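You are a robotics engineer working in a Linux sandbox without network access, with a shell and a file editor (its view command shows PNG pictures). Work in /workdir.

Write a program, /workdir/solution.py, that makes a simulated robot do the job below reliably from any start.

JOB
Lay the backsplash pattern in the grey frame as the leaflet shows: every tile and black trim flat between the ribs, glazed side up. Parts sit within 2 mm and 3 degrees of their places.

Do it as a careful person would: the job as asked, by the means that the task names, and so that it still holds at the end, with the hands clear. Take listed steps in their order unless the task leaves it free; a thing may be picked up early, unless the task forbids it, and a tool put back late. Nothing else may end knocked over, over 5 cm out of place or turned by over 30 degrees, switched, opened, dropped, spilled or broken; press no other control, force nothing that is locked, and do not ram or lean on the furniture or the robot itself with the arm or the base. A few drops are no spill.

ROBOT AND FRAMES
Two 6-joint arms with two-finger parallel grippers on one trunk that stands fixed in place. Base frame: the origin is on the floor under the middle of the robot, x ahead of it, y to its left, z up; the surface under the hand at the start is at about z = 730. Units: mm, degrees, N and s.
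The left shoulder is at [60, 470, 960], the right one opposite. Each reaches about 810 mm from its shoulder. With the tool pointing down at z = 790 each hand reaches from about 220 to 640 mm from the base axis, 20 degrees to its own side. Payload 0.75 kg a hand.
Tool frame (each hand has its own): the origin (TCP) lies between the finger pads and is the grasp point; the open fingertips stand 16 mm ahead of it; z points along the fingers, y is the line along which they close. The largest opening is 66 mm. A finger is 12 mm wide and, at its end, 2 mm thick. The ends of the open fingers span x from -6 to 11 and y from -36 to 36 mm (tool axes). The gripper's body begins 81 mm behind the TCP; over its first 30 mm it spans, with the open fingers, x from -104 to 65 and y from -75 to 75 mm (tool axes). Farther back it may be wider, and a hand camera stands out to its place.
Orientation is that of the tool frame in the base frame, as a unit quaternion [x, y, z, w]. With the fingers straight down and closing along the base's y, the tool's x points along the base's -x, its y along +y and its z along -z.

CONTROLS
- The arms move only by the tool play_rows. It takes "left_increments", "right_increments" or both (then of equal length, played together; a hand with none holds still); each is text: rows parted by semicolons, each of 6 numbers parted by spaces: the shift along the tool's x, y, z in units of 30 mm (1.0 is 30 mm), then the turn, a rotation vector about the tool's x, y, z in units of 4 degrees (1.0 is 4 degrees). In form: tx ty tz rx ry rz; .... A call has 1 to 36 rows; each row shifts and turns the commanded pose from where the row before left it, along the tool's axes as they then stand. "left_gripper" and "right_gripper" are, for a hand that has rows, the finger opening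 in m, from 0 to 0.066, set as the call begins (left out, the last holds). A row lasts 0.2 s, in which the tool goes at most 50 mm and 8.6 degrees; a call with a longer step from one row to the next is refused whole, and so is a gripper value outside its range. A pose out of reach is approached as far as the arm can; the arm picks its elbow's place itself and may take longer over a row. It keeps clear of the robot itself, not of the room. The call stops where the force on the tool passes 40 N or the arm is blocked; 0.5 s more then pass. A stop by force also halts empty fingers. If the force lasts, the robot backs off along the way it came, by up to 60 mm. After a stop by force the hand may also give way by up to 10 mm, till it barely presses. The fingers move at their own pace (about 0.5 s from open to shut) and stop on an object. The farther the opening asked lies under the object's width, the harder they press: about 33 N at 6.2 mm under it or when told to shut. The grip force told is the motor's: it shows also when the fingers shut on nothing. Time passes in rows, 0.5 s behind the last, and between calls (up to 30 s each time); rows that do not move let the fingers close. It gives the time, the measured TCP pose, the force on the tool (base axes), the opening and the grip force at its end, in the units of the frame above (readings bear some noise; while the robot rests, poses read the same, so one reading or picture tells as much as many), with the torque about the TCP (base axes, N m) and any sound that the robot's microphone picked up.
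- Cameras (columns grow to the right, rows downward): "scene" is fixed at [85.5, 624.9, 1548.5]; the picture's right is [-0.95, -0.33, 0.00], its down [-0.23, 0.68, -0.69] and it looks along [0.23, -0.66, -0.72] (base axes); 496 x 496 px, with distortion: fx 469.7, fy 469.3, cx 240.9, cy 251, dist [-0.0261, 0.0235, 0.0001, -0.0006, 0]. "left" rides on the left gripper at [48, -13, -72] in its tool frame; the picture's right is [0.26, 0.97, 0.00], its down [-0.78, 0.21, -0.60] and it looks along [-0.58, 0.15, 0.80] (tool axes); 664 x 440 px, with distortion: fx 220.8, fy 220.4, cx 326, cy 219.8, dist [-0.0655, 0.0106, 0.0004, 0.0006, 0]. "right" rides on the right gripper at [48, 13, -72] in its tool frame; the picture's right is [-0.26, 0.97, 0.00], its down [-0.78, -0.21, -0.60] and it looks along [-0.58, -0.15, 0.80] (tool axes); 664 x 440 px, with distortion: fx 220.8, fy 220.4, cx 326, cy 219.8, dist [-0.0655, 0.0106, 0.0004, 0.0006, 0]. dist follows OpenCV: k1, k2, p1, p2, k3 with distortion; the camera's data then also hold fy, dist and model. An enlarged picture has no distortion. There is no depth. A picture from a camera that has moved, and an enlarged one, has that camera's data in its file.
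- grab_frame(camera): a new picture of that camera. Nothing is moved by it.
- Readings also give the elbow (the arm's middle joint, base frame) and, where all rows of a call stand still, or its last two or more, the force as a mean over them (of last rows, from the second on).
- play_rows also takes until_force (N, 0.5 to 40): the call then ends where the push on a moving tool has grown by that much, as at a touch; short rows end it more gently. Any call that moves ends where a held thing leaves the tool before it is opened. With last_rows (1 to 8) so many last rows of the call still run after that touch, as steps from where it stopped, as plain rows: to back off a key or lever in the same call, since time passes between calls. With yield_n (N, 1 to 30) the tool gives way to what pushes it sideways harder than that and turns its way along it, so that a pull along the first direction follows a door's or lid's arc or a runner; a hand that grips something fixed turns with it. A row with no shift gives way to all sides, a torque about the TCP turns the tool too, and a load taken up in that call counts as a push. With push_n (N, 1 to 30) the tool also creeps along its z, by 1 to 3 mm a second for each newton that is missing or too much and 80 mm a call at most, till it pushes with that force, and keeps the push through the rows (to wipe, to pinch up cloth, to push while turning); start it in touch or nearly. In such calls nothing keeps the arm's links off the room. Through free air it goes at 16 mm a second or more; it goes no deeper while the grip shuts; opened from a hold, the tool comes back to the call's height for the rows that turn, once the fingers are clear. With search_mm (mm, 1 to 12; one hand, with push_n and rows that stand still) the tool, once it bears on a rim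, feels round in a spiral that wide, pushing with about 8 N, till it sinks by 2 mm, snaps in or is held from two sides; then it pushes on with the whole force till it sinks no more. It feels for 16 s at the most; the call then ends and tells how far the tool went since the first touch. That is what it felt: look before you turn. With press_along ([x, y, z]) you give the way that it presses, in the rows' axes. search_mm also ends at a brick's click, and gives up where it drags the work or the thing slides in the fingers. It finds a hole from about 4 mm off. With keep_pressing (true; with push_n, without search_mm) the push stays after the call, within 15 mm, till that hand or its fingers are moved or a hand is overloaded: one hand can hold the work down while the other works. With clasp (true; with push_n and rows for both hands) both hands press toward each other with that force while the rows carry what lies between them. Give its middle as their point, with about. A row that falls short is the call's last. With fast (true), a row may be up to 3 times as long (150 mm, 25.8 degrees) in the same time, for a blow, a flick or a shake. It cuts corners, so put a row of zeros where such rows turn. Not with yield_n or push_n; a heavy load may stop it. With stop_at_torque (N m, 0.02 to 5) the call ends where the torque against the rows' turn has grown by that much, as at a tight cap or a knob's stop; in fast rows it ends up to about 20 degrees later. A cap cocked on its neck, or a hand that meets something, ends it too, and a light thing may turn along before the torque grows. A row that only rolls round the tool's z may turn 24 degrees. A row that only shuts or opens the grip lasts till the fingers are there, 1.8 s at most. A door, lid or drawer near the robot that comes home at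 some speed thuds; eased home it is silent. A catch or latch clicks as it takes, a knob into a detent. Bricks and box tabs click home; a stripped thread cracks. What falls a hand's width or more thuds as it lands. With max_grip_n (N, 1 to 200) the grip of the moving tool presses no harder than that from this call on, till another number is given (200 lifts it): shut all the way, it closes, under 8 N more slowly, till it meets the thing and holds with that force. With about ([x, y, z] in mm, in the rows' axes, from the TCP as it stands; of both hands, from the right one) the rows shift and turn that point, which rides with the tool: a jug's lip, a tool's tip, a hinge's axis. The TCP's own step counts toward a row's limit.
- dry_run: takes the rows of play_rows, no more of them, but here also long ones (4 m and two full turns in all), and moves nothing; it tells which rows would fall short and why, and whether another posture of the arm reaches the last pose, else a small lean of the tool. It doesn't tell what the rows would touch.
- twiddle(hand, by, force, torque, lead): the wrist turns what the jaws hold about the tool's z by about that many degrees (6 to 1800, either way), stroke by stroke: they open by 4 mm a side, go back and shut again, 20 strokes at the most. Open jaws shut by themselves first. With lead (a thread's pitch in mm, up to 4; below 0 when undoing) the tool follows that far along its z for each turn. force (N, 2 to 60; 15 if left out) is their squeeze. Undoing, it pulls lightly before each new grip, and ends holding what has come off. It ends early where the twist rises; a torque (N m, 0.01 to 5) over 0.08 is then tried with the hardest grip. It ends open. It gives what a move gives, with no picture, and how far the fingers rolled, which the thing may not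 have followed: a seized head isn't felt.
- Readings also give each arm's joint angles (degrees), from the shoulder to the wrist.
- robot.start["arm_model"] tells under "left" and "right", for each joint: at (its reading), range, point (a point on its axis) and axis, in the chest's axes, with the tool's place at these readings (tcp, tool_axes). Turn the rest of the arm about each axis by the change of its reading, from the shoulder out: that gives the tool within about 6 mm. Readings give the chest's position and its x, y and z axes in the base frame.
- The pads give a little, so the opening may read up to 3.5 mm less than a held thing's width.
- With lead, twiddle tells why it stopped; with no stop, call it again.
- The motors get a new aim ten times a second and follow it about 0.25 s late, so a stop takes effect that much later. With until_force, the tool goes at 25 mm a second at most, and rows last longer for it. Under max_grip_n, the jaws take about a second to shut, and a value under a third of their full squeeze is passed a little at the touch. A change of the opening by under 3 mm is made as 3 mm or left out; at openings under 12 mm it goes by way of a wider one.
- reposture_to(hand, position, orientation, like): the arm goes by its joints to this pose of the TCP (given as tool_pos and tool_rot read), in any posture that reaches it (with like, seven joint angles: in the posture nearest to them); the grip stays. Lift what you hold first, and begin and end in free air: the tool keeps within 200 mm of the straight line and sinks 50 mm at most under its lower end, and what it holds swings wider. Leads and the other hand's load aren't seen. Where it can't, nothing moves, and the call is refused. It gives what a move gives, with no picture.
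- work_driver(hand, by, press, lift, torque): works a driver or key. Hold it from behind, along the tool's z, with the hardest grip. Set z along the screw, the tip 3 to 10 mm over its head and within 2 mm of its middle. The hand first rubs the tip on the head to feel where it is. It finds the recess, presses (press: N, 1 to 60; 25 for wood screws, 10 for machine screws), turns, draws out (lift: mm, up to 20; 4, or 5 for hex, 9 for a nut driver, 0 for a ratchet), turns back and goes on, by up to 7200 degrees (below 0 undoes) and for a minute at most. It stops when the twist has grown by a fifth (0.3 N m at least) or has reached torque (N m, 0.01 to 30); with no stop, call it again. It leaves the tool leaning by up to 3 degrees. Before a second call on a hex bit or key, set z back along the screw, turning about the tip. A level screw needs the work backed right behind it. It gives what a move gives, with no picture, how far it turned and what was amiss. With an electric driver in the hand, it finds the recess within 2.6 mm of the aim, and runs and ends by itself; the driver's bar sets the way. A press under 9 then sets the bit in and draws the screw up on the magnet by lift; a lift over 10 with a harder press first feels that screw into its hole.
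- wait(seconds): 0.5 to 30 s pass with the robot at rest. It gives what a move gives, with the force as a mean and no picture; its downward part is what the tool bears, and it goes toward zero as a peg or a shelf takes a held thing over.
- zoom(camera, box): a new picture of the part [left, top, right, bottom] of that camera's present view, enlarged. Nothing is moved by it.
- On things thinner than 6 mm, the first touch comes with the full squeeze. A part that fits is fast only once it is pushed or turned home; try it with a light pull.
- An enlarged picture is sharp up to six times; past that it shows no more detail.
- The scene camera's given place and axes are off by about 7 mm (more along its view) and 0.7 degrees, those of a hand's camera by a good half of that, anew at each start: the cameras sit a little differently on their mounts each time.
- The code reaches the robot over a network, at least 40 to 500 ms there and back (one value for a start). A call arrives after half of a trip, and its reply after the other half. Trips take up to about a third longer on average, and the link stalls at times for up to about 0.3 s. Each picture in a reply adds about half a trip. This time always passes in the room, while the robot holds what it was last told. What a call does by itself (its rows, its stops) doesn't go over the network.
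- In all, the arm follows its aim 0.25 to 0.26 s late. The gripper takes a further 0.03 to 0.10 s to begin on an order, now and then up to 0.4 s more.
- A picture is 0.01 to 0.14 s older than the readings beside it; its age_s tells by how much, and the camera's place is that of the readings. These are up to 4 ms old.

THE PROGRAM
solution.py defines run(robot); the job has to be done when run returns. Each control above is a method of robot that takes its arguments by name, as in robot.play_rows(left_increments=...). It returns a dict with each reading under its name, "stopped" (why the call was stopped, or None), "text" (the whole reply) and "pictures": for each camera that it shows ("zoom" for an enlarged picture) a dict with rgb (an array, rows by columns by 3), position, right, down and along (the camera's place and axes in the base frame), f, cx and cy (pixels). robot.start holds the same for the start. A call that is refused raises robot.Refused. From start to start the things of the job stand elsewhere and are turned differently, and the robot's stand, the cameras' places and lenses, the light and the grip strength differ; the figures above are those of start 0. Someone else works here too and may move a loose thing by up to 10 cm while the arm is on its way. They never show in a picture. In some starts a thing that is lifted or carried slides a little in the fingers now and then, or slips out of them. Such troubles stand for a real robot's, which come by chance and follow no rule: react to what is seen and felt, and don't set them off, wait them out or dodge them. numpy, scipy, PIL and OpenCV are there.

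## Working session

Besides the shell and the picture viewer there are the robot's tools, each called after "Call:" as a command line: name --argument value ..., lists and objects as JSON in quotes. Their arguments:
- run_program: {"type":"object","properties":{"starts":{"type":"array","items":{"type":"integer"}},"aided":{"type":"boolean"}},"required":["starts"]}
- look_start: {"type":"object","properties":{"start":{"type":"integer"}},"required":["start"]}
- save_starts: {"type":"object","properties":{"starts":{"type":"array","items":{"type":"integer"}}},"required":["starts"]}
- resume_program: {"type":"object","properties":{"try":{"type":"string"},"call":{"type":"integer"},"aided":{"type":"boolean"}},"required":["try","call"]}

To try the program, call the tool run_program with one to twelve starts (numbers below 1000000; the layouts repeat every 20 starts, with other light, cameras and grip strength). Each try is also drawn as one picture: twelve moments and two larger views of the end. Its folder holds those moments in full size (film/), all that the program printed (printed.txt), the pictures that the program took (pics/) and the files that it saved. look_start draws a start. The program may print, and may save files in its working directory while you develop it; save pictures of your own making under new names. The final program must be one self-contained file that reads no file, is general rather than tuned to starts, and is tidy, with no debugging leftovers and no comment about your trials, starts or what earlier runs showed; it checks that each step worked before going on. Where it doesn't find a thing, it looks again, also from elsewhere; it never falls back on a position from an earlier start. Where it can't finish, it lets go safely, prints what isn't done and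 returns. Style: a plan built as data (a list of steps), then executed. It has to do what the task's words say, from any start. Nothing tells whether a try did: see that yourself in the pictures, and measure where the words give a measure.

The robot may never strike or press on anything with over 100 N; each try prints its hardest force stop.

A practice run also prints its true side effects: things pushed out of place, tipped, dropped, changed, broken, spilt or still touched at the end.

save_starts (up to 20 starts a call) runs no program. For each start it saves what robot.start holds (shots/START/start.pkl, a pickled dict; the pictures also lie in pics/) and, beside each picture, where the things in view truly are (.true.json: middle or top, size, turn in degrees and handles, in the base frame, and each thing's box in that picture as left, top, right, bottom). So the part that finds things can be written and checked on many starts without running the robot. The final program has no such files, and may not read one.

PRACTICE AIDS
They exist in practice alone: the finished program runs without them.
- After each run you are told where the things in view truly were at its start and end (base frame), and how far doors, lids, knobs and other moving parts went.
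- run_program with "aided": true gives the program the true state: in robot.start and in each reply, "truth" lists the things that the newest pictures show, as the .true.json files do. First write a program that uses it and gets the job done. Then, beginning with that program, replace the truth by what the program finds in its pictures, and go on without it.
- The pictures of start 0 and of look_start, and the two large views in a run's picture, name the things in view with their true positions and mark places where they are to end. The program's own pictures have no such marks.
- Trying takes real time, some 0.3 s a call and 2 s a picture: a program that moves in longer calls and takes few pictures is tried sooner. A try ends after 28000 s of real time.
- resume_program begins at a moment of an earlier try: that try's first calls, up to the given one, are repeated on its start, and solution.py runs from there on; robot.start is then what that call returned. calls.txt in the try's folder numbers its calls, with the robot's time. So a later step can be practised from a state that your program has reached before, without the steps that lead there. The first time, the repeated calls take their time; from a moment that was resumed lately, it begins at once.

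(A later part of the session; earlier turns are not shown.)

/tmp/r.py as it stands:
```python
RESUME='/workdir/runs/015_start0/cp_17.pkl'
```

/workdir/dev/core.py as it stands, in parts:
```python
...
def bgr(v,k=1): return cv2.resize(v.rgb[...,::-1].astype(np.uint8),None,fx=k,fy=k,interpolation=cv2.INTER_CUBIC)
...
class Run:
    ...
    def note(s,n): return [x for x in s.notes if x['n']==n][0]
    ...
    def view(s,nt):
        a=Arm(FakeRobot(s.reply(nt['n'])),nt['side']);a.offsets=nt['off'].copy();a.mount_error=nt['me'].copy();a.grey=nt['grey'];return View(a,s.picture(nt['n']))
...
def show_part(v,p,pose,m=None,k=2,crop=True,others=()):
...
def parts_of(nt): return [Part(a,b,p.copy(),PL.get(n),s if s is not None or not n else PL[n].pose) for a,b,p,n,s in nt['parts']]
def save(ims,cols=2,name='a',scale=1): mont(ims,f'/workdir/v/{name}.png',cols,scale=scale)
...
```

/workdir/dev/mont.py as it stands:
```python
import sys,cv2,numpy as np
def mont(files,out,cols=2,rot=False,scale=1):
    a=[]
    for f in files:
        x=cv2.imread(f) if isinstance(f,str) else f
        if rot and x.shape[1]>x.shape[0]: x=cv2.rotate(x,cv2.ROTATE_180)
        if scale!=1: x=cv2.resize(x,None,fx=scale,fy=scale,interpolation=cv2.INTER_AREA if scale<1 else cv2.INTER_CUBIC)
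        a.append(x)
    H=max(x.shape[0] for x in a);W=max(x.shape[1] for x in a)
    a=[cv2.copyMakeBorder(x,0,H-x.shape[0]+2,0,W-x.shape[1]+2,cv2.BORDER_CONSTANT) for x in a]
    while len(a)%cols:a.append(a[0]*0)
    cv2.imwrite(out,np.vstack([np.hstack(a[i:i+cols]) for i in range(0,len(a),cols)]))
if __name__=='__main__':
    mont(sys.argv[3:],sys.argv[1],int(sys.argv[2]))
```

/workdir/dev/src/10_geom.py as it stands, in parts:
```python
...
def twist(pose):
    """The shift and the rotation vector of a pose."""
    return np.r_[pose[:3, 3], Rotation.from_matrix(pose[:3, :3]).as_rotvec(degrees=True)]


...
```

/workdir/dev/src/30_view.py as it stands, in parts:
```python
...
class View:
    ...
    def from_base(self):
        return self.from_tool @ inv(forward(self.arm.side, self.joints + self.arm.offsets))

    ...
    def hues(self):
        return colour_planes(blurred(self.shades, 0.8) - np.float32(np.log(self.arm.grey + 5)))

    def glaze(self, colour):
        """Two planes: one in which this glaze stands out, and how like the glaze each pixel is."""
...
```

Call:
run_program --starts '[17,9]' --aided true

```text
start 17: the program ran to its end; ended at 172 s after 84 calls; force stops 0; side effects: none; picture: runs/018_start17/film.png
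truly, at the start (base frame, mm): setting frame middle [555.0, 40.0, 750.0], turned -90.0 degrees; long tile middle [505.0, 279.0, 748.0], turned 3.0 degrees; long tile middle [505.0, 445.0, 748.0], turned -2.0 degrees; long tile middle [623.0, 362.0, 748.0], turned 0.0 degrees; long tile middle [387.0, 279.0, 748.0], turned 2.0 degrees; square tile middle [564.0, -278.0, 748.0], turned -171.0 degrees; long tile middle [505.0, 362.0, 748.0], turned 3.0 degrees; long tile middle [623.0, 279.0, 748.0], turned -2.0 degrees; long tile middle [387.0, 362.0, 748.0], turned 0.0 degrees; long tile middle [623.0, 445.0, 748.0], turned 2.0 degrees; square tile middle [468.0, -375.0, 748.0], turned -43.0 degrees; square tile middle [367.0, -294.0, 748.0], turned 127.0 degrees; square tile middle [545.0, -365.0, 748.0], turned -92.0 degrees; square tile middle [645.0, -278.0, 748.0], turned -98.0 degrees; square tile middle [385.0, -365.0, 748.0], turned -88.0 degrees; square tile middle [625.0, -365.0, 748.0], turned -93.0 degrees
truly, at the end (base frame, mm): setting frame middle [555.0, 40.0, 750.0], turned -90.0 degrees; long tile middle [505.0, 279.0, 748.0], turned 3.0 degrees; long tile middle [505.0, 445.0, 748.0], turned -2.0 degrees; long tile middle [623.0, 362.0, 748.0], turned 0.0 degrees; long tile middle [387.0, 279.0, 748.0], turned 2.0 degrees; square tile middle [564.0, -278.0, 748.0], turned -171.0 degrees; long tile middle [505.0, 362.0, 748.0], turned 3.0 degrees; long tile middle [623.0, 279.0, 748.0], turned -2.0 degrees; long tile middle [387.0, 362.0, 748.0], turned 0.0 degrees; long tile middle [623.0, 445.0, 748.0], turned 2.0 degrees; square tile middle [468.0, -375.0, 748.0], turned -43.0 degrees; square tile middle [367.0, -294.0, 748.0], turned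 127.0 degrees; square tile middle [545.0, -365.0, 748.0], turned -92.0 degrees; square tile middle [645.0, -278.0, 748.0], turned -98.0 degrees; square tile middle [385.0, -365.0, 748.0], turned -88.0 degrees; square tile middle [625.0, -365.0, 748.0], turned -93.0 degrees
39.06 -284.18  753.85    0.11    0.06   81.67]
      found blue square [ 460.56 -289.8   753.81    0.07    0.02    2.37]
      found blue square [ 380.39 -368.7   753.7     0.09   -0.15   91.67]
      found yellow square [ 558.65 -283.55  753.97    0.02    0.01   98.53]
      found yellow square [ 462.69 -378.9   753.95    0.04   -0.04  137.  ]
      found white square [ 539.3  -370.03  753.82    0.09   -0.17  177.5 ]
      found black short trim [ 541.98 -221.51  763.85   -0.01    0.01  179.55]
      found black short trim [ 542.29 -175.73  763.8     0.05   -0.02  179.42]
   survey missing {} 20
checkpoint 1 call 31
   frame left 290 318 moved [ 0.29  1.75 -0.47  0.2  -0.07  0.08]
   part 218 238 moved [-0.65  2.8  -0.08  0.   -0.   -0.24] 151.0
   frame left 233 245 moved [-0.25  0.15 -0.2   0.08  0.01  0.01]
   part 153 183 moved [ 0.   -0.09 -0.1   0.    0.   -0.01] 0.0
   frame left 194 203 moved [-0.29  0.19 -0.27  0.09  0.01  0.01]
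   part 145 177 moved [ 0.   -0.25 -0.12  0.    0.   -0.  ] 0.0
   grasp miss [-1.    0.4  -0.7  -0.29 -0.25 -0.06]
   held 134 162 moved [ 0.32 -0.14 -0.35  0.02  0.73  0.3 ] 13.3
TORQUE Grip(lean=0, offset=-30, roll=0.0, room=14.0) 0 0 137 165 [ 5.25 -0.08 -0.18 -0.01  0.52  0.04] 25.6
TORQUE Grip(lean=0, offset=-30, roll=0.0, room=14.0) 0 1 137 164 [ 5.04 -0.07 -0.19  0.02  0.57  0.04] 25.8
TORQUE Grip(lean=0, offset=-30, roll=0.0, room=14.0) 0 2 135 165 [ 4.99 -0.09 -0.17  0.06  0.58  0.02] 26.0
   frame left 296 325 moved [ 0.41 -0.18  0.02  0.14 -0.07  0.04]
   part 231 238 moved [-1.65  0.09 -0.12  0.    0.01 -0.13] 138.0
   frame left 219 233 moved [-0.28  0.09 -0.25  0.08 -0.    0.01]
   part 195 197 moved [-0.53 -0.09 -0.2   0.    0.03 -0.02] 3.0
   frame left 192 201 moved [ 0.07 -0.03 -0.13  0.13  0.03  0.05]
   part 187 192 moved [ 0.13  0.14 -0.08  0.   -0.01  0.06] 5.0
   grasp miss [ 0.71  1.24 -0.39 -0.19 -0.13  0.13]
   held 124 157 moved [ 0.19 -0.03 -0.34  0.03  0.6   0.3 ] 13.3
TORQUE Grip(lean=0, offset=-50, roll=0.0, room=14.0) 0 0 129 168 [ 0.17 -0.1  -0.18  0.01  1.92  0.24] 25.8
TORQUE Grip(lean=0, offset=-50, roll=0.0, room=14.0) 0 1 129 172 [ 0.15 -0.15 -0.16  0.01  2.02  0.24] 26.2
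TORQUE Grip(lean=0, offset=-50, roll=0.0, room=14.0) 0 2 127 160 [ 0.36 -0.15 -0.18  0.01  1.94  0.2 ] 26.2
   frame left 294 326 moved [ 0.45  0.24  0.33  0.1  -0.02  0.07]
   part 224 238 moved [ 1.45  0.95 -0.07  0.   -0.   -0.27] 3.0
fail the part is no longer where it was seen
calls 84 real s 202 robot s 171.8

start 9: the program ran to its end; ended at 127 s after 67 calls; force stops 0; side effects: none; picture: runs/018_start9/film.png
truly, at the start (base frame, mm): setting frame middle [505.0, 40.0, 750.0], turned -90.0 degrees; long tile middle [455.0, 279.0, 748.0], turned 3.0 degrees; long tile middle [455.0, 445.0, 748.0], turned -2.0 degrees; long tile middle [573.0, 362.0, 748.0], turned 0.0 degrees; long tile middle [337.0, 279.0, 748.0], turned 2.0 degrees; square tile middle [495.0, -285.0, 748.0], turned -93.0 degrees; long tile middle [455.0, 362.0, 748.0], turned 3.0 degrees; long tile middle [589.0, 280.0, 748.0], turned -167.0 degrees; long tile middle [337.0, 362.0, 748.0], turned 0.0 degrees; long tile middle [581.0, 442.0, 748.0], turned -33.0 degrees; square tile middle [415.0, -365.0, 748.0], turned -93.0 degrees; square tile middle [335.0, -285.0, 748.0], turned -87.0 degrees; square tile middle [495.0, -365.0, 748.0], turned -92.0 degrees; square tile middle [575.0, -285.0, 748.0], turned -90.0 degrees; square tile middle [335.0, -365.0, 748.0], turned -88.0 degrees; square tile middle [575.0, -365.0, 748.0], turned -93.0 degrees
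truly, at the end (base frame, mm): setting frame middle [505.0, 40.0, 750.0], turned -90.0 degrees; long tile middle [455.0, 279.0, 748.0], turned 3.0 degrees; long tile middle [455.0, 445.0, 748.0], turned -2.0 degrees; long tile middle [573.0, 362.0, 748.0], turned 0.0 degrees; long tile middle [337.0, 279.0, 748.0], turned 2.0 degrees; square tile middle [495.0, -285.0, 748.0], turned -93.0 degrees; long tile middle [455.0, 362.0, 748.0], turned 3.0 degrees; long tile middle [589.0, 280.0, 748.0], turned -167.0 degrees; long tile middle [337.0, 362.0, 748.0], turned 0.0 degrees; long tile middle [581.0, 442.0, 748.0], turned -33.0 degrees; square tile middle [415.0, -365.0, 748.0], turned -93.0 degrees; square tile middle [335.0, -285.0, 748.0], turned -87.0 degrees; square tile middle [495.0, -365.0, 748.0], turned -92.0 degrees; square tile middle [575.0, -285.0, 748.0], turned -90.0 degrees; square tile middle [335.0, -365.0, 748.0], turned -88.0 degrees; square tile middle [575.0, -365.0, 748.0], turned -93.0 degrees
   found white square [ 564.54 -373.54  753.89    0.19   -0.04  176.49]
      found white square [ 485.76 -372.59  753.87    0.18   -0.05  177.31]
      found blue square [ 565.93 -293.22  753.87    0.16    0.05   89.55]
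      found blue square [ 408.48 -291.37  753.79    0.08    0.08    1.96]
      found blue square [ 328.37 -369.76  753.78    0.13   -0.04   91.25]
      found blue square [ 329.46 -290.38  753.75    0.1    -0.04   92.42]
      found yellow square [ 487.14 -292.08  753.97    0.07    0.04   86.48]
      found white square [ 565.35 -372.51  753.9     0.18   -0.12  176.28]
      found black short trim [ 489.14 -223.69  763.81    0.24   -0.02  179.29]
      found black short trim [ 489.61 -178.21  763.91    0.26   -0.    179.21]
      found black long trim [345.65  33.04 763.22  -0.52   0.63  89.07]
      found blue square [ 566.78 -292.07  753.94    0.11   -0.01   88.91]
      found blue square [ 329.05 -368.61  753.82    0.18   -0.08   91.31]
      found blue square [ 330.21 -289.45  753.79    0.14   -0.05   92.15]
      found white long [457.81 271.03 754.    -0.09  -0.02   2.3 ]
      found black short trim [ 489.86 -222.15  763.82    0.25   -0.1   179.22]
      found black short trim [ 490.58 -177.05  763.86    0.25   -0.05  179.29]
      found black long trim [346.56  33.42 762.97  -0.36   0.47  89.07]
      found black long trim [303.27  34.49 762.87  -0.49   0.51  89.15]
   survey missing {} 20
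checkpoint 1 call 41
   frame left 315 342 moved [ 0.58  1.4  -1.01  0.16  0.04  0.26]
   part 217 238 moved [-0.78  2.02 -0.07 -0.   -0.    0.03] 130.0
   frame left 257 265 moved [-0.08 -0.12 -0.53  0.08  0.02  0.09]
   part 152 171 moved [  0.   -11.02  -0.05  -0.     0.    -0.07] 0.0
   frame left 177 191 moved [ 0.09 -0.01 -0.13  0.04  0.04  0.1 ]
   part 160 181 moved [-0.04 -0.03 -0.14 -0.    0.01 -0.06] 0.0
   grasp miss [-0.08 -0.07 -0.17 -0.07 -0.13  0.27]
   held 41 48 moved [ 0.03 -0.94 -0.17 -0.11 -0.16 -0.88] 13.4
TORQUE Grip(lean=0, offset=-30, roll=0.0, room=14.0) 0 0 40 47 [ 0.01 -0.48 -0.07 -0.05  0.67 -0.51] 31.2
TORQUE Grip(lean=0, offset=-30, roll=0.0, room=14.0) 0 1 40 48 [ 0.    0.01 -0.02 -0.01 -0.33  0.21] 31.0
TORQUE Grip(lean=0, offset=-30, roll=0.0, room=14.0) 0 2 39 47 [ 0.01 -0.41 -0.06 -0.04  0.24 -0.39] 31.1
   frame left 296 328 moved [ 0.31  0.24  0.06  0.15 -0.07  0.18]
   part 191 238 moved [46.88  1.63  0.03  0.   -0.01  1.27] 2.0
fail the part is no longer where it was seen
calls 67 real s 181 robot s 126.8
```

```bash
cd /workdir/dev; cat > q32.py <<'E'
from core import *
ims=[]
for st,sel in ((17,(-1,)),(9,(1,-2,-1))):
    r=Run(18,st);ns=[nt for nt in r.notes if nt['tag'] in('pick','torque')]
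    for k in sel:
        nt=ns[k];v=r.view(nt);P=parts_of(nt);p=max((p for p in P if p.shape=='long trim'),key=lambda p:p.pose[0,3])
        pose=v.from_base@p.pose
        ims.append(show_part(v,p,pose,k=1,crop=False))
        print(st,nt['n'],twist(p.pose),v.arm.grey)
save(ims,2)
E
python3 q32.py
```

```text
17 82 [399.19  35.43 762.32   1.25   0.84 -90.23] [139.56 133.69 123.1 ]
9 46 [348.59  34.16 762.89  -0.48  -0.36 -90.9 ] [166.5  158.23 144.29]
9 59 [334.86  38.23 789.88  -0.08   0.82 -91.49] [166.5  158.23 144.29]
9 65 [336.41  34.37 762.54  -0.57  -0.51 -92.18] [166.5  158.23 144.29]
```

View /workdir/v/a.png

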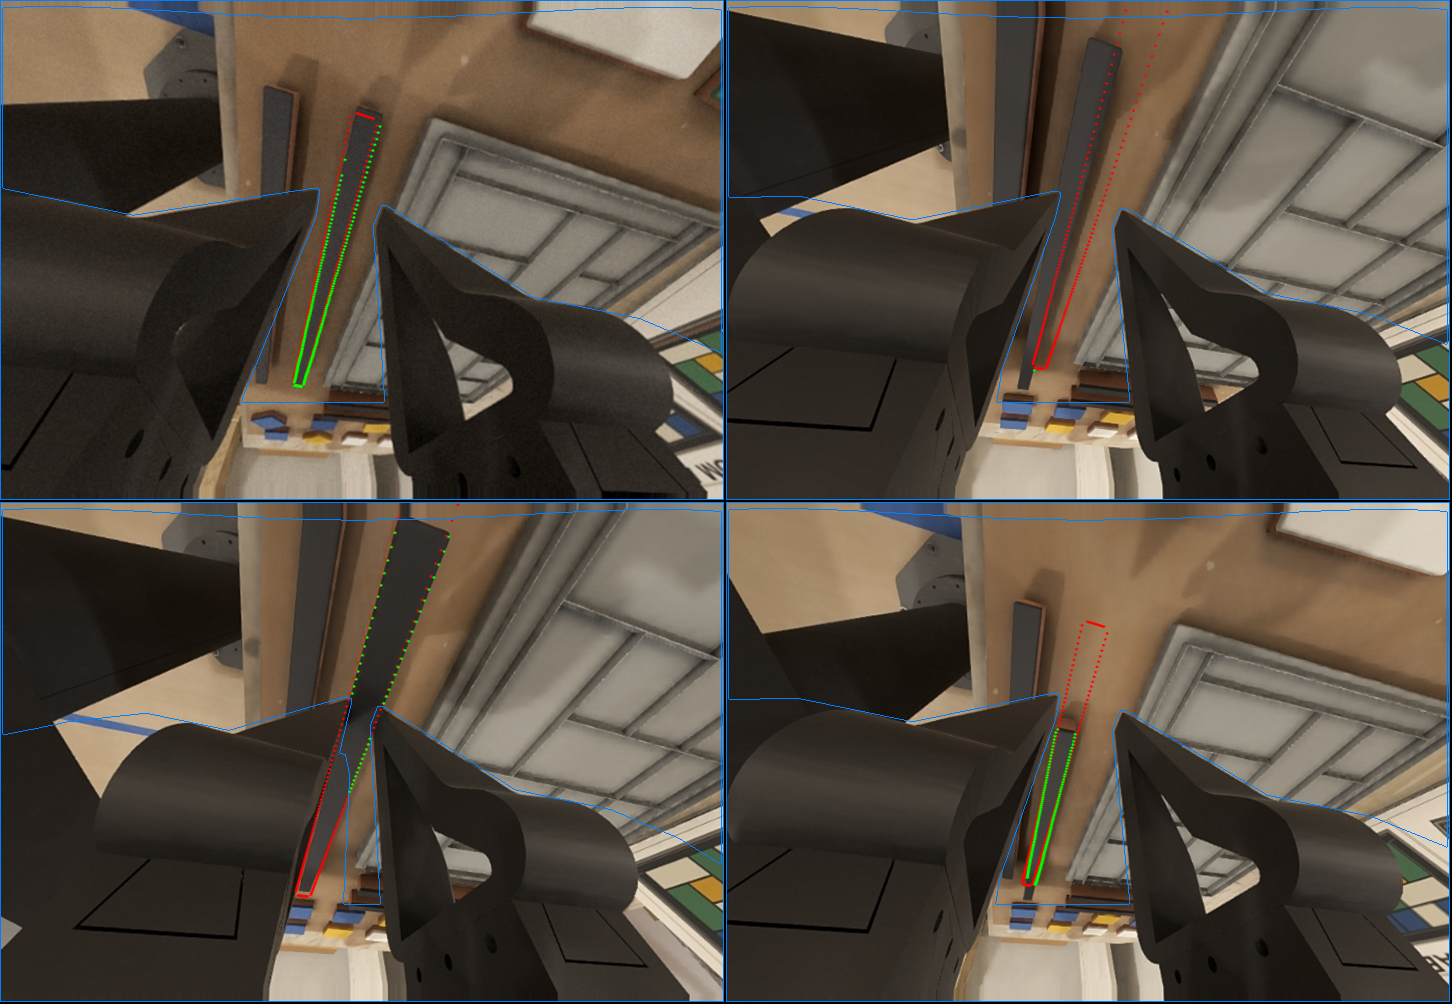

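```bash
cd /workdir/dev; cat > q33.py <<'E'
from core import *
r=Run(18,17);nt=r.note(82);v=r.view(nt)
g=v.glaze('black');sl=np.s_[70:220,240:420]
big=lambda a:cv2.resize(a,None,fx=3,fy=3,interpolation=cv2.INTER_NEAREST)
gray=lambda a:cv2.cvtColor(np.clip(a,0,255).astype(np.uint8),cv2.COLOR_GRAY2BGR)
ims=[big(np.clip(bgr(v)*2.,0,255).astype(np.uint8)[sl]),big(gray((g[...,0][sl]+160)*1.6)),big(gray(g[...,1][sl]*255))]
for nm,(y,x) in dict(trim=(125,366),trim2=(180,352),board=(125,395),board2=(95,372),other=(120,278),lit=(60,450)).items(): print(nm,v.rgb[y-2:y+3,x-2:x+3].mean((0,1)).round(),v.hues[y-2:y+3,x-2:x+3].mean((0,1)),g[y-2:y+3,x-2:x+3].mean((0,1)),g[y-2:y+3,x-2:x+3,0].std())
save(ims,3)
E
python3 q33.py
```

```text
trim [54. 51. 49.] [-0.03 -0.03 -0.89] [-28.65   1.  ] 2.4767005
trim2 [58. 56. 52.] [-0.03 -0.01 -0.82] [-28.91   1.  ] 2.916208
board [110.  84.  60.] [ 0.45  0.01 -0.46] [-101.38    0.  ] 2.0783174
board2 [106.  81.  57.] [ 0.46  0.01 -0.49] [-101.11    0.  ] 2.2414134
other [59. 55. 53.] [-0.02 -0.03 -0.82] [-30.18   1.  ] 3.5523562
lit [146. 115.  83.] [ 0.42  0.02 -0.16] [-112.38    0.  ] 0.9224034
```

View /workdir/v/a.png

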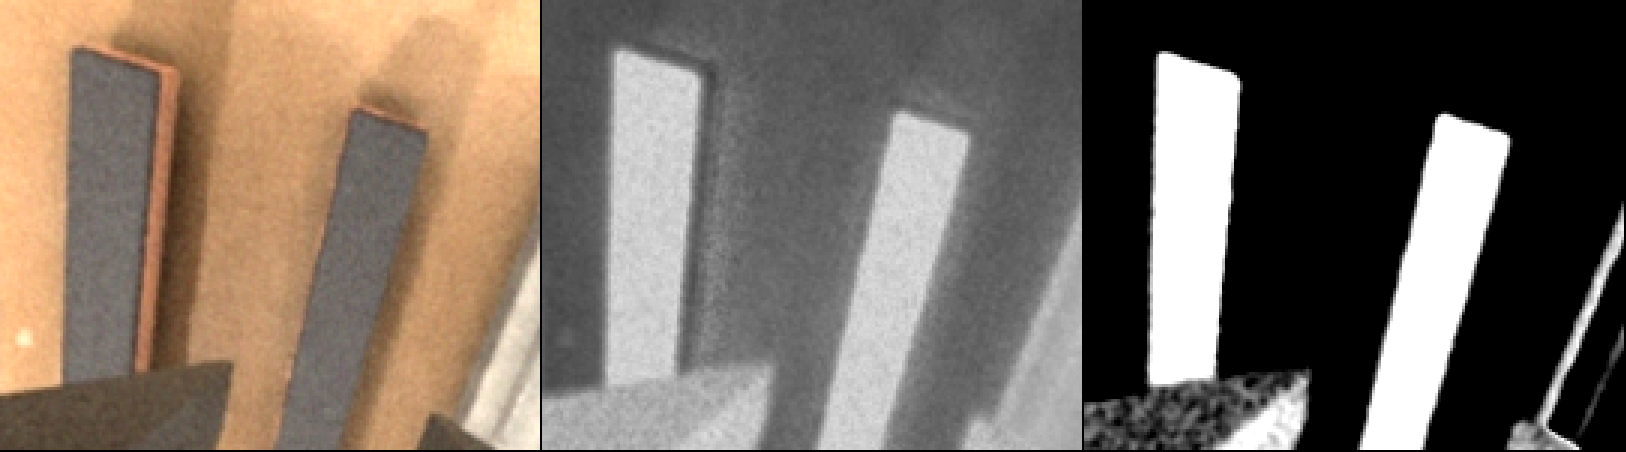

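```bash
cd /workdir/dev; ls -la . src; wc -l src/*; cat mk.sh res.sh ed.py
```

```text
.:
total 125904
drwxr-xr-x 5 agent agent      4096 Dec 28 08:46 .
drwxr-xr-x 8 agent agent      4096 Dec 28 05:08 ..
-rw-r--r-- 1 agent agent       909 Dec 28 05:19 a1.py
-rw-r--r-- 1 agent agent      1812 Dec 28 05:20 a2.py
-rw-r--r-- 1 agent agent      1140 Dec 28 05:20 a3.py
-rw-r--r-- 1 agent agent      1666 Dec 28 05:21 a4.py
-rw-r--r-- 1 agent agent      1373 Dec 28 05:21 a5.py
-rw-r--r-- 1 agent agent       619 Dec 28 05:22 a6.py
-rw-r--r-- 1 agent agent      1256 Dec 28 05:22 a7.py
-rw-r--r-- 1 agent agent       292 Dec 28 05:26 a8.py
-rw-r--r-- 1 agent agent      1089 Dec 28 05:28 a9.py
-rw-r--r-- 1 agent agent      1209 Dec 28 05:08 base0.py
-rw-r--r-- 1 agent agent      1773 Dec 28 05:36 c1.py
-rw-r--r-- 1 agent agent      3752 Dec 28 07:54 core.py
-rw-r--r-- 1 agent agent      3093 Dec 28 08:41 dbg.py
-rw-r--r-- 1 agent agent       798 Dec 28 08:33 dig.py
-rw-r--r-- 1 agent agent       359 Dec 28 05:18 dl.py
-rw-r--r-- 1 agent agent       643 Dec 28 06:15 do.py
-rw-r--r-- 1 agent agent      1214 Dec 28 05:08 e1.py
-rw-r--r-- 1 agent agent       438 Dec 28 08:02 e10.py
-rw-r--r-- 1 agent agent      1835 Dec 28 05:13 e2.py
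-rw-r--r-- 1 agent agent      1394 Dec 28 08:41 e20.py
-rw-r--r-- 1 agent agent      1897 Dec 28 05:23 e3.py
-rw-r--r-- 1 agent agent       848 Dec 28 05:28 e4.py
-rw-r--r-- 1 agent agent      3542 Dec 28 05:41 e5.py
-rw-r--r-- 1 agent agent       792 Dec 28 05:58 e6.py
-rw-r--r-- 1 agent agent       878 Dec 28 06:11 e7.py
-rw-r--r-- 1 agent agent       254 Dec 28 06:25 e8.py
-rw-r--r-- 1 agent agent      1052 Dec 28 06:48 e9.py
-rw-r--r-- 1 agent agent       323 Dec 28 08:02 ed.py
-rw-r--r-- 1 agent agent 128584368 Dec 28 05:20 fit5.pkl
-rw-r--r-- 1 agent agent       946 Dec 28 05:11 k1.py
-rw-r--r-- 1 agent agent      1115 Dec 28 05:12 kin0.py
-rw-r--r-- 1 agent agent      2324 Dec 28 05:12 lib0.py
-rwxr-xr-x 1 agent agent       184 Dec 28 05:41 mk.sh
-rw-r--r-- 1 agent agent       728 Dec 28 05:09 mont.py
-rw-r--r-- 1 agent agent       266 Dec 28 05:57 q1.py
-rw-r--r-- 1 agent agent       596 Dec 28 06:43 q10.py
-rw-r--r-- 1 agent agent       275 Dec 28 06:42 q11.py
-rw-r--r-- 1 agent agent       324 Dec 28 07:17 q12.py
-rw-r--r-- 1 agent agent       855 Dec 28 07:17 q13.py
-rw-r--r-- 1 agent agent      1122 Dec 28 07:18 q14.py
-rw-r--r-- 1 agent agent       636 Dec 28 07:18 q15.py
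-rw-r--r-- 1 agent agent       495 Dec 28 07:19 q16.py
-rw-r--r-- 1 agent agent       840 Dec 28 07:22 q17.py
-rw-r--r-- 1 agent agent       231 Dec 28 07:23 q18.py
-rw-r--r-- 1 agent agent       810 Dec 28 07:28 q19.py
-rw-r--r-- 1 agent agent       314 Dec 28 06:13 q2.py
-rw-r--r-- 1 agent agent       430 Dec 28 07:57 q20.py
-rw-r--r-- 1 agent agent       233 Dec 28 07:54 q21.py
-rw-r--r-- 1 agent agent       798 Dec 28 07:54 q22.py
-rw-r--r-- 1 agent agent      1304 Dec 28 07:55 q23.py
-rw-r--r-- 1 agent agent       634 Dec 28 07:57 q24.py
-rw-r--r-- 1 agent agent       809 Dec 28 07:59 q25.py
-rw-r--r-- 1 agent agent       874 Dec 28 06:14 q3.py
-rw-r--r-- 1 agent agent       644 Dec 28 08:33 q30.py
-rw-r--r-- 1 agent agent       623 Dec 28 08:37 q31.py
-rw-r--r-- 1 agent agent       428 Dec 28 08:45 q32.py
-rw-r--r-- 1 agent agent       659 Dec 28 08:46 q33.py
-rw-r--r-- 1 agent agent       382 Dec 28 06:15 q4.py
-rw-r--r-- 1 agent agent       824 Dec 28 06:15 q5.py
-rw-r--r-- 1 agent agent       430 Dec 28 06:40 q6.py
-rw-r--r-- 1 agent agent       816 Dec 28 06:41 q7.py
-rw-r--r-- 1 agent agent      1252 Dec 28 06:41 q8.py
-rw-r--r-- 1 agent agent      2095 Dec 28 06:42 q9.py
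-rwxr-xr-x 1 agent agent       238 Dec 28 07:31 res.sh
drwxr-xr-x 2 agent agent      4096 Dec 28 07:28 src
drwxr-xr-x 2 agent agent      4096 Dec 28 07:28 src_old
drwxr-xr-x 2 agent agent      4096 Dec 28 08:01 src_old2
-rw-r--r-- 1 agent agent       732 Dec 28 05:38 t1.py
-rw-r--r-- 1 agent agent      1702 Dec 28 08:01 t10.py
-rw-r--r-- 1 agent agent       539 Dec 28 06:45 t11.py
-rw-r--r-- 1 agent agent       825 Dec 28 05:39 t2.py
-rw-r--r-- 1 agent agent       643 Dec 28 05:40 t3.py
-rw-r--r-- 1 agent agent       305 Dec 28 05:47 t4.py
-rw-r--r-- 1 agent agent       696 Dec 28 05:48 t5.py
-rw-r--r-- 1 agent agent       235 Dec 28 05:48 t6.py
-rw-r--r-- 1 agent agent      1619 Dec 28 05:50 t7.py
-rw-r--r-- 1 agent agent       371 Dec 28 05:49 t8.py
-rw-r--r-- 1 agent agent       699 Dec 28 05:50 t9.py
-rw-r--r-- 1 agent agent      1006 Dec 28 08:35 tr.py
-rw-r--r-- 1 agent agent      4907 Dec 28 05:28 vis0.py

src:
total 108
drwxr-xr-x 2 agent agent  4096 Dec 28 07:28 .
drwxr-xr-x 5 agent agent  4096 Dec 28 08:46 ..
-rw-r--r-- 1 agent agent   525 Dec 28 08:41 00_head.py
-rw-r--r-- 1 agent agent  2077 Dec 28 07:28 10_geom.py
-rw-r--r-- 1 agent agent  2734 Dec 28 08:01 15_job.py
-rw-r--r-- 1 agent agent  9593 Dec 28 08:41 20_arm.py
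-rw-r--r-- 1 agent agent 11728 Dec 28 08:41 30_view.py
-rw-r--r-- 1 agent agent   905 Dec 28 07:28 40_world.py
-rw-r--r-- 1 agent agent  7015 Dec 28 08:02 45_parts.py
-rw-r--r-- 1 agent agent  5128 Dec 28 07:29 47_frame.py
-rw-r--r-- 1 agent agent 12557 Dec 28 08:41 50_plan.py
-rw-r--r-- 1 agent agent  8768 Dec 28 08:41 60_cell.py
-rw-r--r-- 1 agent agent 10572 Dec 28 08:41 70_hand.py
-rw-r--r-- 1 agent agent  2641 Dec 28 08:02 80_run.py
   16 src/00_head.py
   72 src/10_geom.py
   57 src/15_job.py
  201 src/20_arm.py
  225 src/30_view.py
   21 src/40_world.py
  143 src/45_parts.py
  102 src/47_frame.py
  231 src/50_plan.py
  167 src/60_cell.py
  223 src/70_hand.py
   64 src/80_run.py
 1522 total
#!/bin/sh
# dev build: sources + harness + experiment
cd /workdir/dev; cat src/[0-9]*.py dbg.py "$@" > ../solution.py; python3 -c "import ast;ast.parse(open('../solution.py').read())"
#!/bin/sh
# ./res.sh TRY K : build a program that goes on from checkpoint K of that try
cd /workdir/dev; echo "RESUME='/workdir/runs/$1/cp_$2.pkl'" > /tmp/r.py; ./mk.sh /tmp/r.py ${3:-e10.py}; grep "checkpoint $2 " ../runs/$1/printed.txt
def sub(f,a,b,n=1):
    s=open('/workdir/dev/src/'+f).read(); assert s.count(a)==n,(f,a,s.count(a)); open('/workdir/dev/src/'+f,'w').write(s.replace(a,b))
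def between(f,a,b,new):
    s=open('/workdir/dev/src/'+f).read(); i=s.index(a); j=s.index(b,i) if b else len(s); open('/workdir/dev/src/'+f,'w').write(s[:i]+new+s[j:])
```

```bash
cd /workdir/dev/src; cat 00_head.py 10_geom.py 15_job.py 20_arm.py
```

```text
"""Lays the leaflet's backsplash pattern in the grey frame, with two arms and their hand cameras.

Units are mm and degrees. Poses are 4 x 4 matrices, in the base frame unless their name says otherwise.
"""
import itertools
from collections import Counter
from contextlib import suppress
from dataclasses import dataclass, replace
from functools import cached_property

import cv2
import numpy as np
from numpy.linalg import inv, norm
from scipy.ndimage import gaussian_filter1d
from scipy.spatial.transform import Rotation


# ---------------------------------------------------------------- geometry

def motion(x=0.0, y=0.0, z=0.0, rx=0.0, ry=0.0, rz=0.0):
    """The pose with this shift and this rotation vector."""
    pose = np.eye(4)
    pose[:3, :3] = cv2.Rodrigues(np.radians([rx, ry, rz]))[0]
    pose[:3, 3] = x, y, z
    return pose


def twist(pose):
    """The shift and the rotation vector of a pose."""
    return np.r_[pose[:3, 3], Rotation.from_matrix(pose[:3, :3]).as_rotvec(degrees=True)]


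def apply(pose, points):
    return np.asarray(points, float) @ pose[:3, :3].T + pose[:3, 3]


def shifted(pose, shift):
    result = pose.copy()
    result[:3, 3] += shift
    return result


def raised(pose, height):
    return shifted(pose, (0, 0, height))


def wrap(angle, period=360):
    return (angle + period / 2) % period - period / 2


def heading(pose):
    return np.degrees(np.arctan2(pose[1, 0], pose[0, 0]))


def tilt(pose):
    return np.degrees(np.arccos(min(1.0, abs(pose[2, 2]))))


def first(items):
    return items[0]


def spread(*deviations):
    """A covariance with these standard deviations."""
    return np.diag(np.square(np.array(deviations, float)))


def box_corners(xs, ys, zs):
    return np.array(list(itertools.product(xs, ys, zs)), float)


def sample_lines(lines, step, margin, fewest=2):
    """Evenly spaced points on line segments, and the segments' directions there."""
    points, directions = [], []
    for start, end in np.array(lines, float):
        length = norm(end - start)
        along = (end - start) / length
        for distance in np.linspace(margin, length - margin, max(fewest, int((length - 2 * margin) / step) + 1)):
            points.append(start + along * distance)
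            directions.append(along)
    return np.array(points), np.array(directions)


def rectangle(length, width, z=0.0):
    """The sides of a centred rectangle, anticlockwise from above."""
    corners = [(sx * length / 2, sy * width / 2, z) for sx, sy in ((1, -1), (1, 1), (-1, 1), (-1, -1))]
    return list(zip(corners, corners[1:] + corners[:1]))


# ---------------------------------------------------------------- the job

BOARD_Z, FLOOR_Z = 742.0, 754.0
RIB_HEIGHT, GRID, PLAY = 5.0, 48.0, 1.25
FRAME_SIZE, OUTER_RIBS = (242.0, 338.0), (226.0, 322.0)
SIZES = {"square": (45.0, 45.0, 12.0), "long": (93.0, 45.0, 12.0),
         "short trim": (189.0, 14.0, 22.0), "long trim": (319.0, 14.0, 22.0)}
# For each glaze: the mix of red, green, blue, colourfulness and saturation in which it stands out, and the limits
# that tell it from the others. These are logarithms, against the frame's grey: red over blue, green over both, and lightness.
GLAZES = {"blue": ((-0.8, -0.2, 1.0, 0.0, 0), ((-9, -0.38), (-0.3, 0.12), (-9, 9))),
          "green": ((-0.8, 1.0, -0.2, 0.0, 0), ((-0.6, 0.25), (0.16, 9), (-9, 9))),
          "yellow": ((0.4, 0.6, -1.0, 0.0, 0), ((0.5, 9), (0.16, 9), (-9, 9))),
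          "white": ((0.1, 0.2, 0.2, -0.5, 0), ((-0.3, 0.19), (-0.12, 0.12), (0.12, 9))),
          "black": ((-0.15, -0.15, -0.1, 0.0, -200), ((-0.4, 0.2), (-0.15, 0.13), (-9, -0.5)))}


@dataclass(frozen=True)
class Place:
    """Where a part belongs: its middle and heading in the frame (x away from the robot, y to its left)."""
    name: str
    colour: str
    shape: str
    x: float
    y: float
    yaw: float = 0.0

    @property
    def kind(self):
        return self.colour, self.shape

    @property
    def pose(self):
        return motion(self.x, self.y, SIZES[self.shape][2], rz=self.yaw)


def tile_place(colour, rows, columns):
    """Rows count from the frame's far side, columns from its left."""
    shape = "square" if len(rows) == len(columns) else "long"
    return Place(f"{colour} {shape} tile at row {rows[0] + 1}, column {columns[0] + 1}", colour, shape,
                 (1.5 - np.mean(rows)) * GRID, (2.5 - np.mean(columns)) * GRID, 90.0 * (len(columns) - 1))


# The leaflet's steps. Within a step the order leaves every tile one free side for a finger.
LEAFLET = [
    [tile_place(colour, (0,), (column,))
     for column, colour in enumerate(("blue", "white", "blue", "blue", "white", "blue"))],
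    [tile_place("green", (1, 2), (2,)), tile_place("white", (1,), (0, 1)), tile_place("yellow", (2,), (1,)),
     tile_place("green", (2, 3), (0,)), tile_place("white", (3,), (1, 2))],
    [tile_place("white", (1,), (3, 4)), tile_place("green", (2, 3), (3,)), tile_place("yellow", (2,), (4,)),
     tile_place("green", (1, 2), (5,)), tile_place("white", (3,), (4, 5))],
    [Place("far trim", "black", "long trim", 104.5, 0.0, 90.0),
     Place("left trim", "black", "short trim", 0.0, 152.5), Place("right trim", "black", "short trim", 0.0, -152.5),
     Place("near trim", "black", "long trim", -104.5, 0.0, 90.0)],
]

PLACES = list(itertools.chain(*LEAFLET))

# ---------------------------------------------------------------- the arms

SIDES = {"left": 1, "right": -1}
ELBOW_OFFSET, UPPER_ARM, FOREARM, HAND = 59.55, 300.0, 300.0, 199.7
DOWN = np.diag([-1.0, 1.0, -1.0, 1.0])
FULL_OPENING = 66.0
# The middle between the fingertips, in the tool frame, and the height at which it crosses the board when empty.
TIP, TRAVEL_Z = np.array([2.9, 0.0, 17.3]), 815.0
# How far the command leads each joint (friction and sag), turning backward and forward.
JOINT_LEAD = np.array([[-0.1, -2.1, -0.65, -0.12, -0.25, -0.05], [0.1, -0.4, -0.05, 0.0, 0.1, 0.2]])


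def shoulder(side):
    return np.array([60.0, 470.0 * SIDES[side], 960.0])


def forward(side, joints):
    """The tool's pose at these joint angles."""
    waist, lift, elbow, roll, bend, spin = joints
    return (motion(*shoulder(side), rz=waist) @ motion(ry=lift) @ motion(ELBOW_OFFSET, 0, UPPER_ARM, ry=elbow)
            @ motion(z=FOREARM, rz=roll) @ motion(ry=bend) @ motion(rz=spin) @ motion(z=HAND))


def inverse(side, pose):
    """The joint angles for a tool pose; out of reach they give a stretched arm."""
    wrist = pose[:3, 3] - HAND * pose[:3, 2] - shoulder(side)
    upper, crank = np.hypot(ELBOW_OFFSET, UPPER_ARM), np.arctan2(ELBOW_OFFSET, UPPER_ARM)
    fold = np.arccos(np.clip((wrist @ wrist - upper ** 2 - FOREARM ** 2) / (2 * upper * FOREARM), -1, 1))
    lift = (np.arctan2(norm(wrist[:2]), wrist[2]) - crank
            - np.arctan2(FOREARM * np.sin(fold), upper + FOREARM * np.cos(fold)))
    waist, lift, elbow = np.degrees([np.arctan2(wrist[1], wrist[0]), lift, crank + fold])
    rest = (motion(rz=waist) @ motion(ry=lift + elbow))[:3, :3].T @ pose[:3, :3]
    return np.r_[waist, lift, elbow, np.degrees([np.arctan2(rest[1, 2], rest[0, 2]), np.arccos(min(1.0, rest[2, 2])),
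                                                 np.arctan2(rest[2, 1], -rest[2, 0])])]


def tool_pose(position, yaw=0.0, lean=0.0):
    """The tool pointing down, turned by yaw, with the wrist leaning toward the camera's side."""
    return motion(*position, rz=yaw) @ DOWN @ motion(ry=-lean)


def parking(side):
    return tool_pose((340, 440 * SIDES[side], 930))


def reading(reply, side):
    pose = motion(*reply[side + "_tool_pos"])
    pose[:3, :3] = Rotation.from_quat(reply[side + "_tool_rot"]).as_matrix()
    return pose


class Arm:
    """One arm. It takes true poses and allows for the joints' offsets, sag and friction."""

    def __init__(self, robot, side):
        self.robot, self.side = robot, side
        self.offsets = np.zeros(6)
        self.mount_error = np.zeros(6)
        self.grey = None
        self.leads = JOINT_LEAD.copy()
        self.turning = np.zeros(6, int)
        self.command, self.adrift = reading(robot.start, side), True
        self.read(robot.start)

    def read(self, reply):
        self.joints = inverse(self.side, reading(reply, self.side))
        self.opening = reply[self.side + "_opening"]

    @property
    def pose(self):
        return forward(self.side, self.joints + self.offsets)

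    @property
    def lead(self):
        return inverse(self.side, self.command) - self.joints

    def joints_for(self, pose):
        return inverse(self.side, pose) - self.offsets

    def wrist_room(self, pose):
        """How many degrees the wrist is bent beyond the straight line where it would flip over."""
        roll, bend = self.joints_for(pose)[3:5]
        return bend * (np.cos(np.radians(roll)) + 0.7 * abs(np.sin(np.radians(roll)))) - 12

    def reaches(self, pose, margin=0.0):
        _, lift, elbow, _, bend, spin = self.joints_for(pose)
        return (lift < 68 - margin and 30 + 2 * margin < elbow < 165 and bend < 122 - margin and abs(spin) < 165
                and self.wrist_room(pose) > 0)

    def line(self, start, goal, step):
        """Poses on a straight line. The hand turns the way that keeps its wrist off the stop, and does not flip it."""
        def chart(pose):
            axis = np.cross(pose[:3, 2], (0, 0, 1))
            lean = axis / max(norm(axis), 1e-9) * tilt(pose)
            yaw, bearing = heading(motion(0, 0, 0, *-lean) @ pose @ DOWN), inverse(self.side, pose)[0]
            return np.r_[pose[:3, 3], bearing + wrap(yaw - bearing), apply(motion(rz=-yaw), lean)[:2]]

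        begin, end = chart(start), chart(goal)
        count = int(max(norm((end - begin)[:3]) / step, norm((end - begin)[3:]) / 6.5)) + 1
        poses = [motion(*point[:3], rz=point[3]) @ motion(rx=point[4], ry=point[5]) @ DOWN
                 for point in np.linspace(begin, end, count + 1)[1:]]
        for pose in poses[:-1]:
            upright = -min(0.0, self.wrist_room(pose))
            sideways = motion(rz=inverse(self.side, pose)[0])[:3, 1]
            pose[:3, :3] = motion(0, 0, 0, *sideways * upright)[:3, :3] @ pose[:3, :3]
            pose[2, 3] += 0.7 * upright
        return poses

    def play(self, commands, opening=None, **options):
        """Sends the command through these poses (as the motors read them); returns why it stopped, if it did.
        After a stop or a row out of reach the robot sets the command anew, and it is no longer known exactly."""
        rows = []
        for command in commands:
            whole = twist(inv(self.command) @ command)
            count = int(max(norm(whole[:3]) / 48, norm(whole[3:]) / 8.4)) + 1
            for left in range(count, 0, -1):
                step = twist(inv(self.command) @ command) / left
                self.command = self.command @ motion(*step)
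                rows.append(" ".join(f"{value:.5f}" for value in step / (30, 30, 30, 4, 4, 4)))
        if opening is not None:
            options[self.side + "_gripper"] = float(np.clip(opening, 0, FULL_OPENING)) / 1000
        for done in range(0, len(rows), 36):
            options[self.side + "_increments"] = ";".join(rows[done:done + 36])
            reply = self.robot.play_rows(**options)
            self.read(reply)
            if reply["stopped"] or "out of reach" in reply["text"]:
                self.command, self.adrift = reading(reply, self.side), True
                return reply["stopped"]
        return None

    def move(self, *waypoints, step=32.0, learn=0.15, **options):
        """Moves through true poses. In free air it also learns, at this rate, how far each joint trails."""
        start, joints, lead, commands = self.pose, self.joints, self.lead, []
        for goal in waypoints:
            for pose in self.line(start, goal, step):
                change = self.joints_for(pose) - joints
                moving = np.abs(change) > 0.03
                self.turning = np.where(moving, change > 0, self.turning)
                lead = np.where(moving, self.leads[self.turning, range(6)], lead)
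                joints = np.where(moving, joints + change, joints)
                commands.append(forward(self.side, joints + lead))
            start = goal
        driven = np.abs(joints - self.joints) > 0.25
        stopped = self.play(commands, **options)
        if learn and not self.adrift:
            lesson = driven * np.clip(self.lead - self.leads[self.turning, range(6)], -0.8, 0.8)
            self.leads += 0.15 * lesson
            self.leads[self.turning, range(6)] += learn * lesson
        return stopped

    def travel(self, goal, height=TRAVEL_Z, load=(TIP,), **options):
        """Goes up, across and down. On the way across, the load (points in the tool frame) stays above the height."""
        def lifted(pose):
            return raised(pose, max(0.0, height - apply(pose, load)[:, 2].min()))

        start, end = lifted(self.pose), lifted(goal)
        if self.adrift:
            self.regain(start)
        stopped = self.move(start, *map(lifted, self.line(start, end, 40)), end, goal, step=45, **options)
        if self.adrift and not stopped:
            self.regain(end)
            stopped = self.move(end, goal)
        return stopped

    def regain(self, pose):
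        """Makes the command known again, in the free air above this pose."""
        self.move(raised(pose, 25))
        with suppress(self.robot.Refused):
            self.reposture(raised(pose, 25))

    def settle(self, goal, tolerance, tries=6):
        """Comes down on the goal until the fingertips are within the tolerance (level, vertical, angle) of it."""
        for attempt in range(tries):
            if attempt:
                self.move(raised(goal, 8), step=6, learn=0.3)
            if self.move(goal, step=6, learn=0.35) or self.adrift or self.is_at(goal, tolerance):
                return

    def is_at(self, goal, tolerance):
        miss = apply(goal, TIP) - apply(self.pose, TIP)
        angle = norm(twist(inv(self.pose) @ goal)[3:])
        return bool(np.all(np.array([norm(miss[:2]), abs(miss[2]), angle]) <= tolerance))

    def reposture(self, goal):
        """Goes to a pose by the joints, after which the command is known exactly."""
        joints = self.joints_for(goal) + self.leads.mean(0)
        command = forward(self.side, joints)
        self.read(self.robot.reposture_to(
            hand=self.side, position=command[:3, 3].tolist(),
            orientation=Rotation.from_matrix(command[:3, :3]).as_quat().tolist(),
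            like=np.insert(joints * ((-1, 1, 1, -1, 1, -1) if self.side == "left" else 1), 2, 0).tolist()))
        self.command, self.adrift = command, False

    def grip(self, opening):
        self.play([self.command], opening)

    def relax(self):
        """Stops pressing on whatever the hand touches."""
        self.play([forward(self.side, self.joints + self.leads.mean(0))])
```

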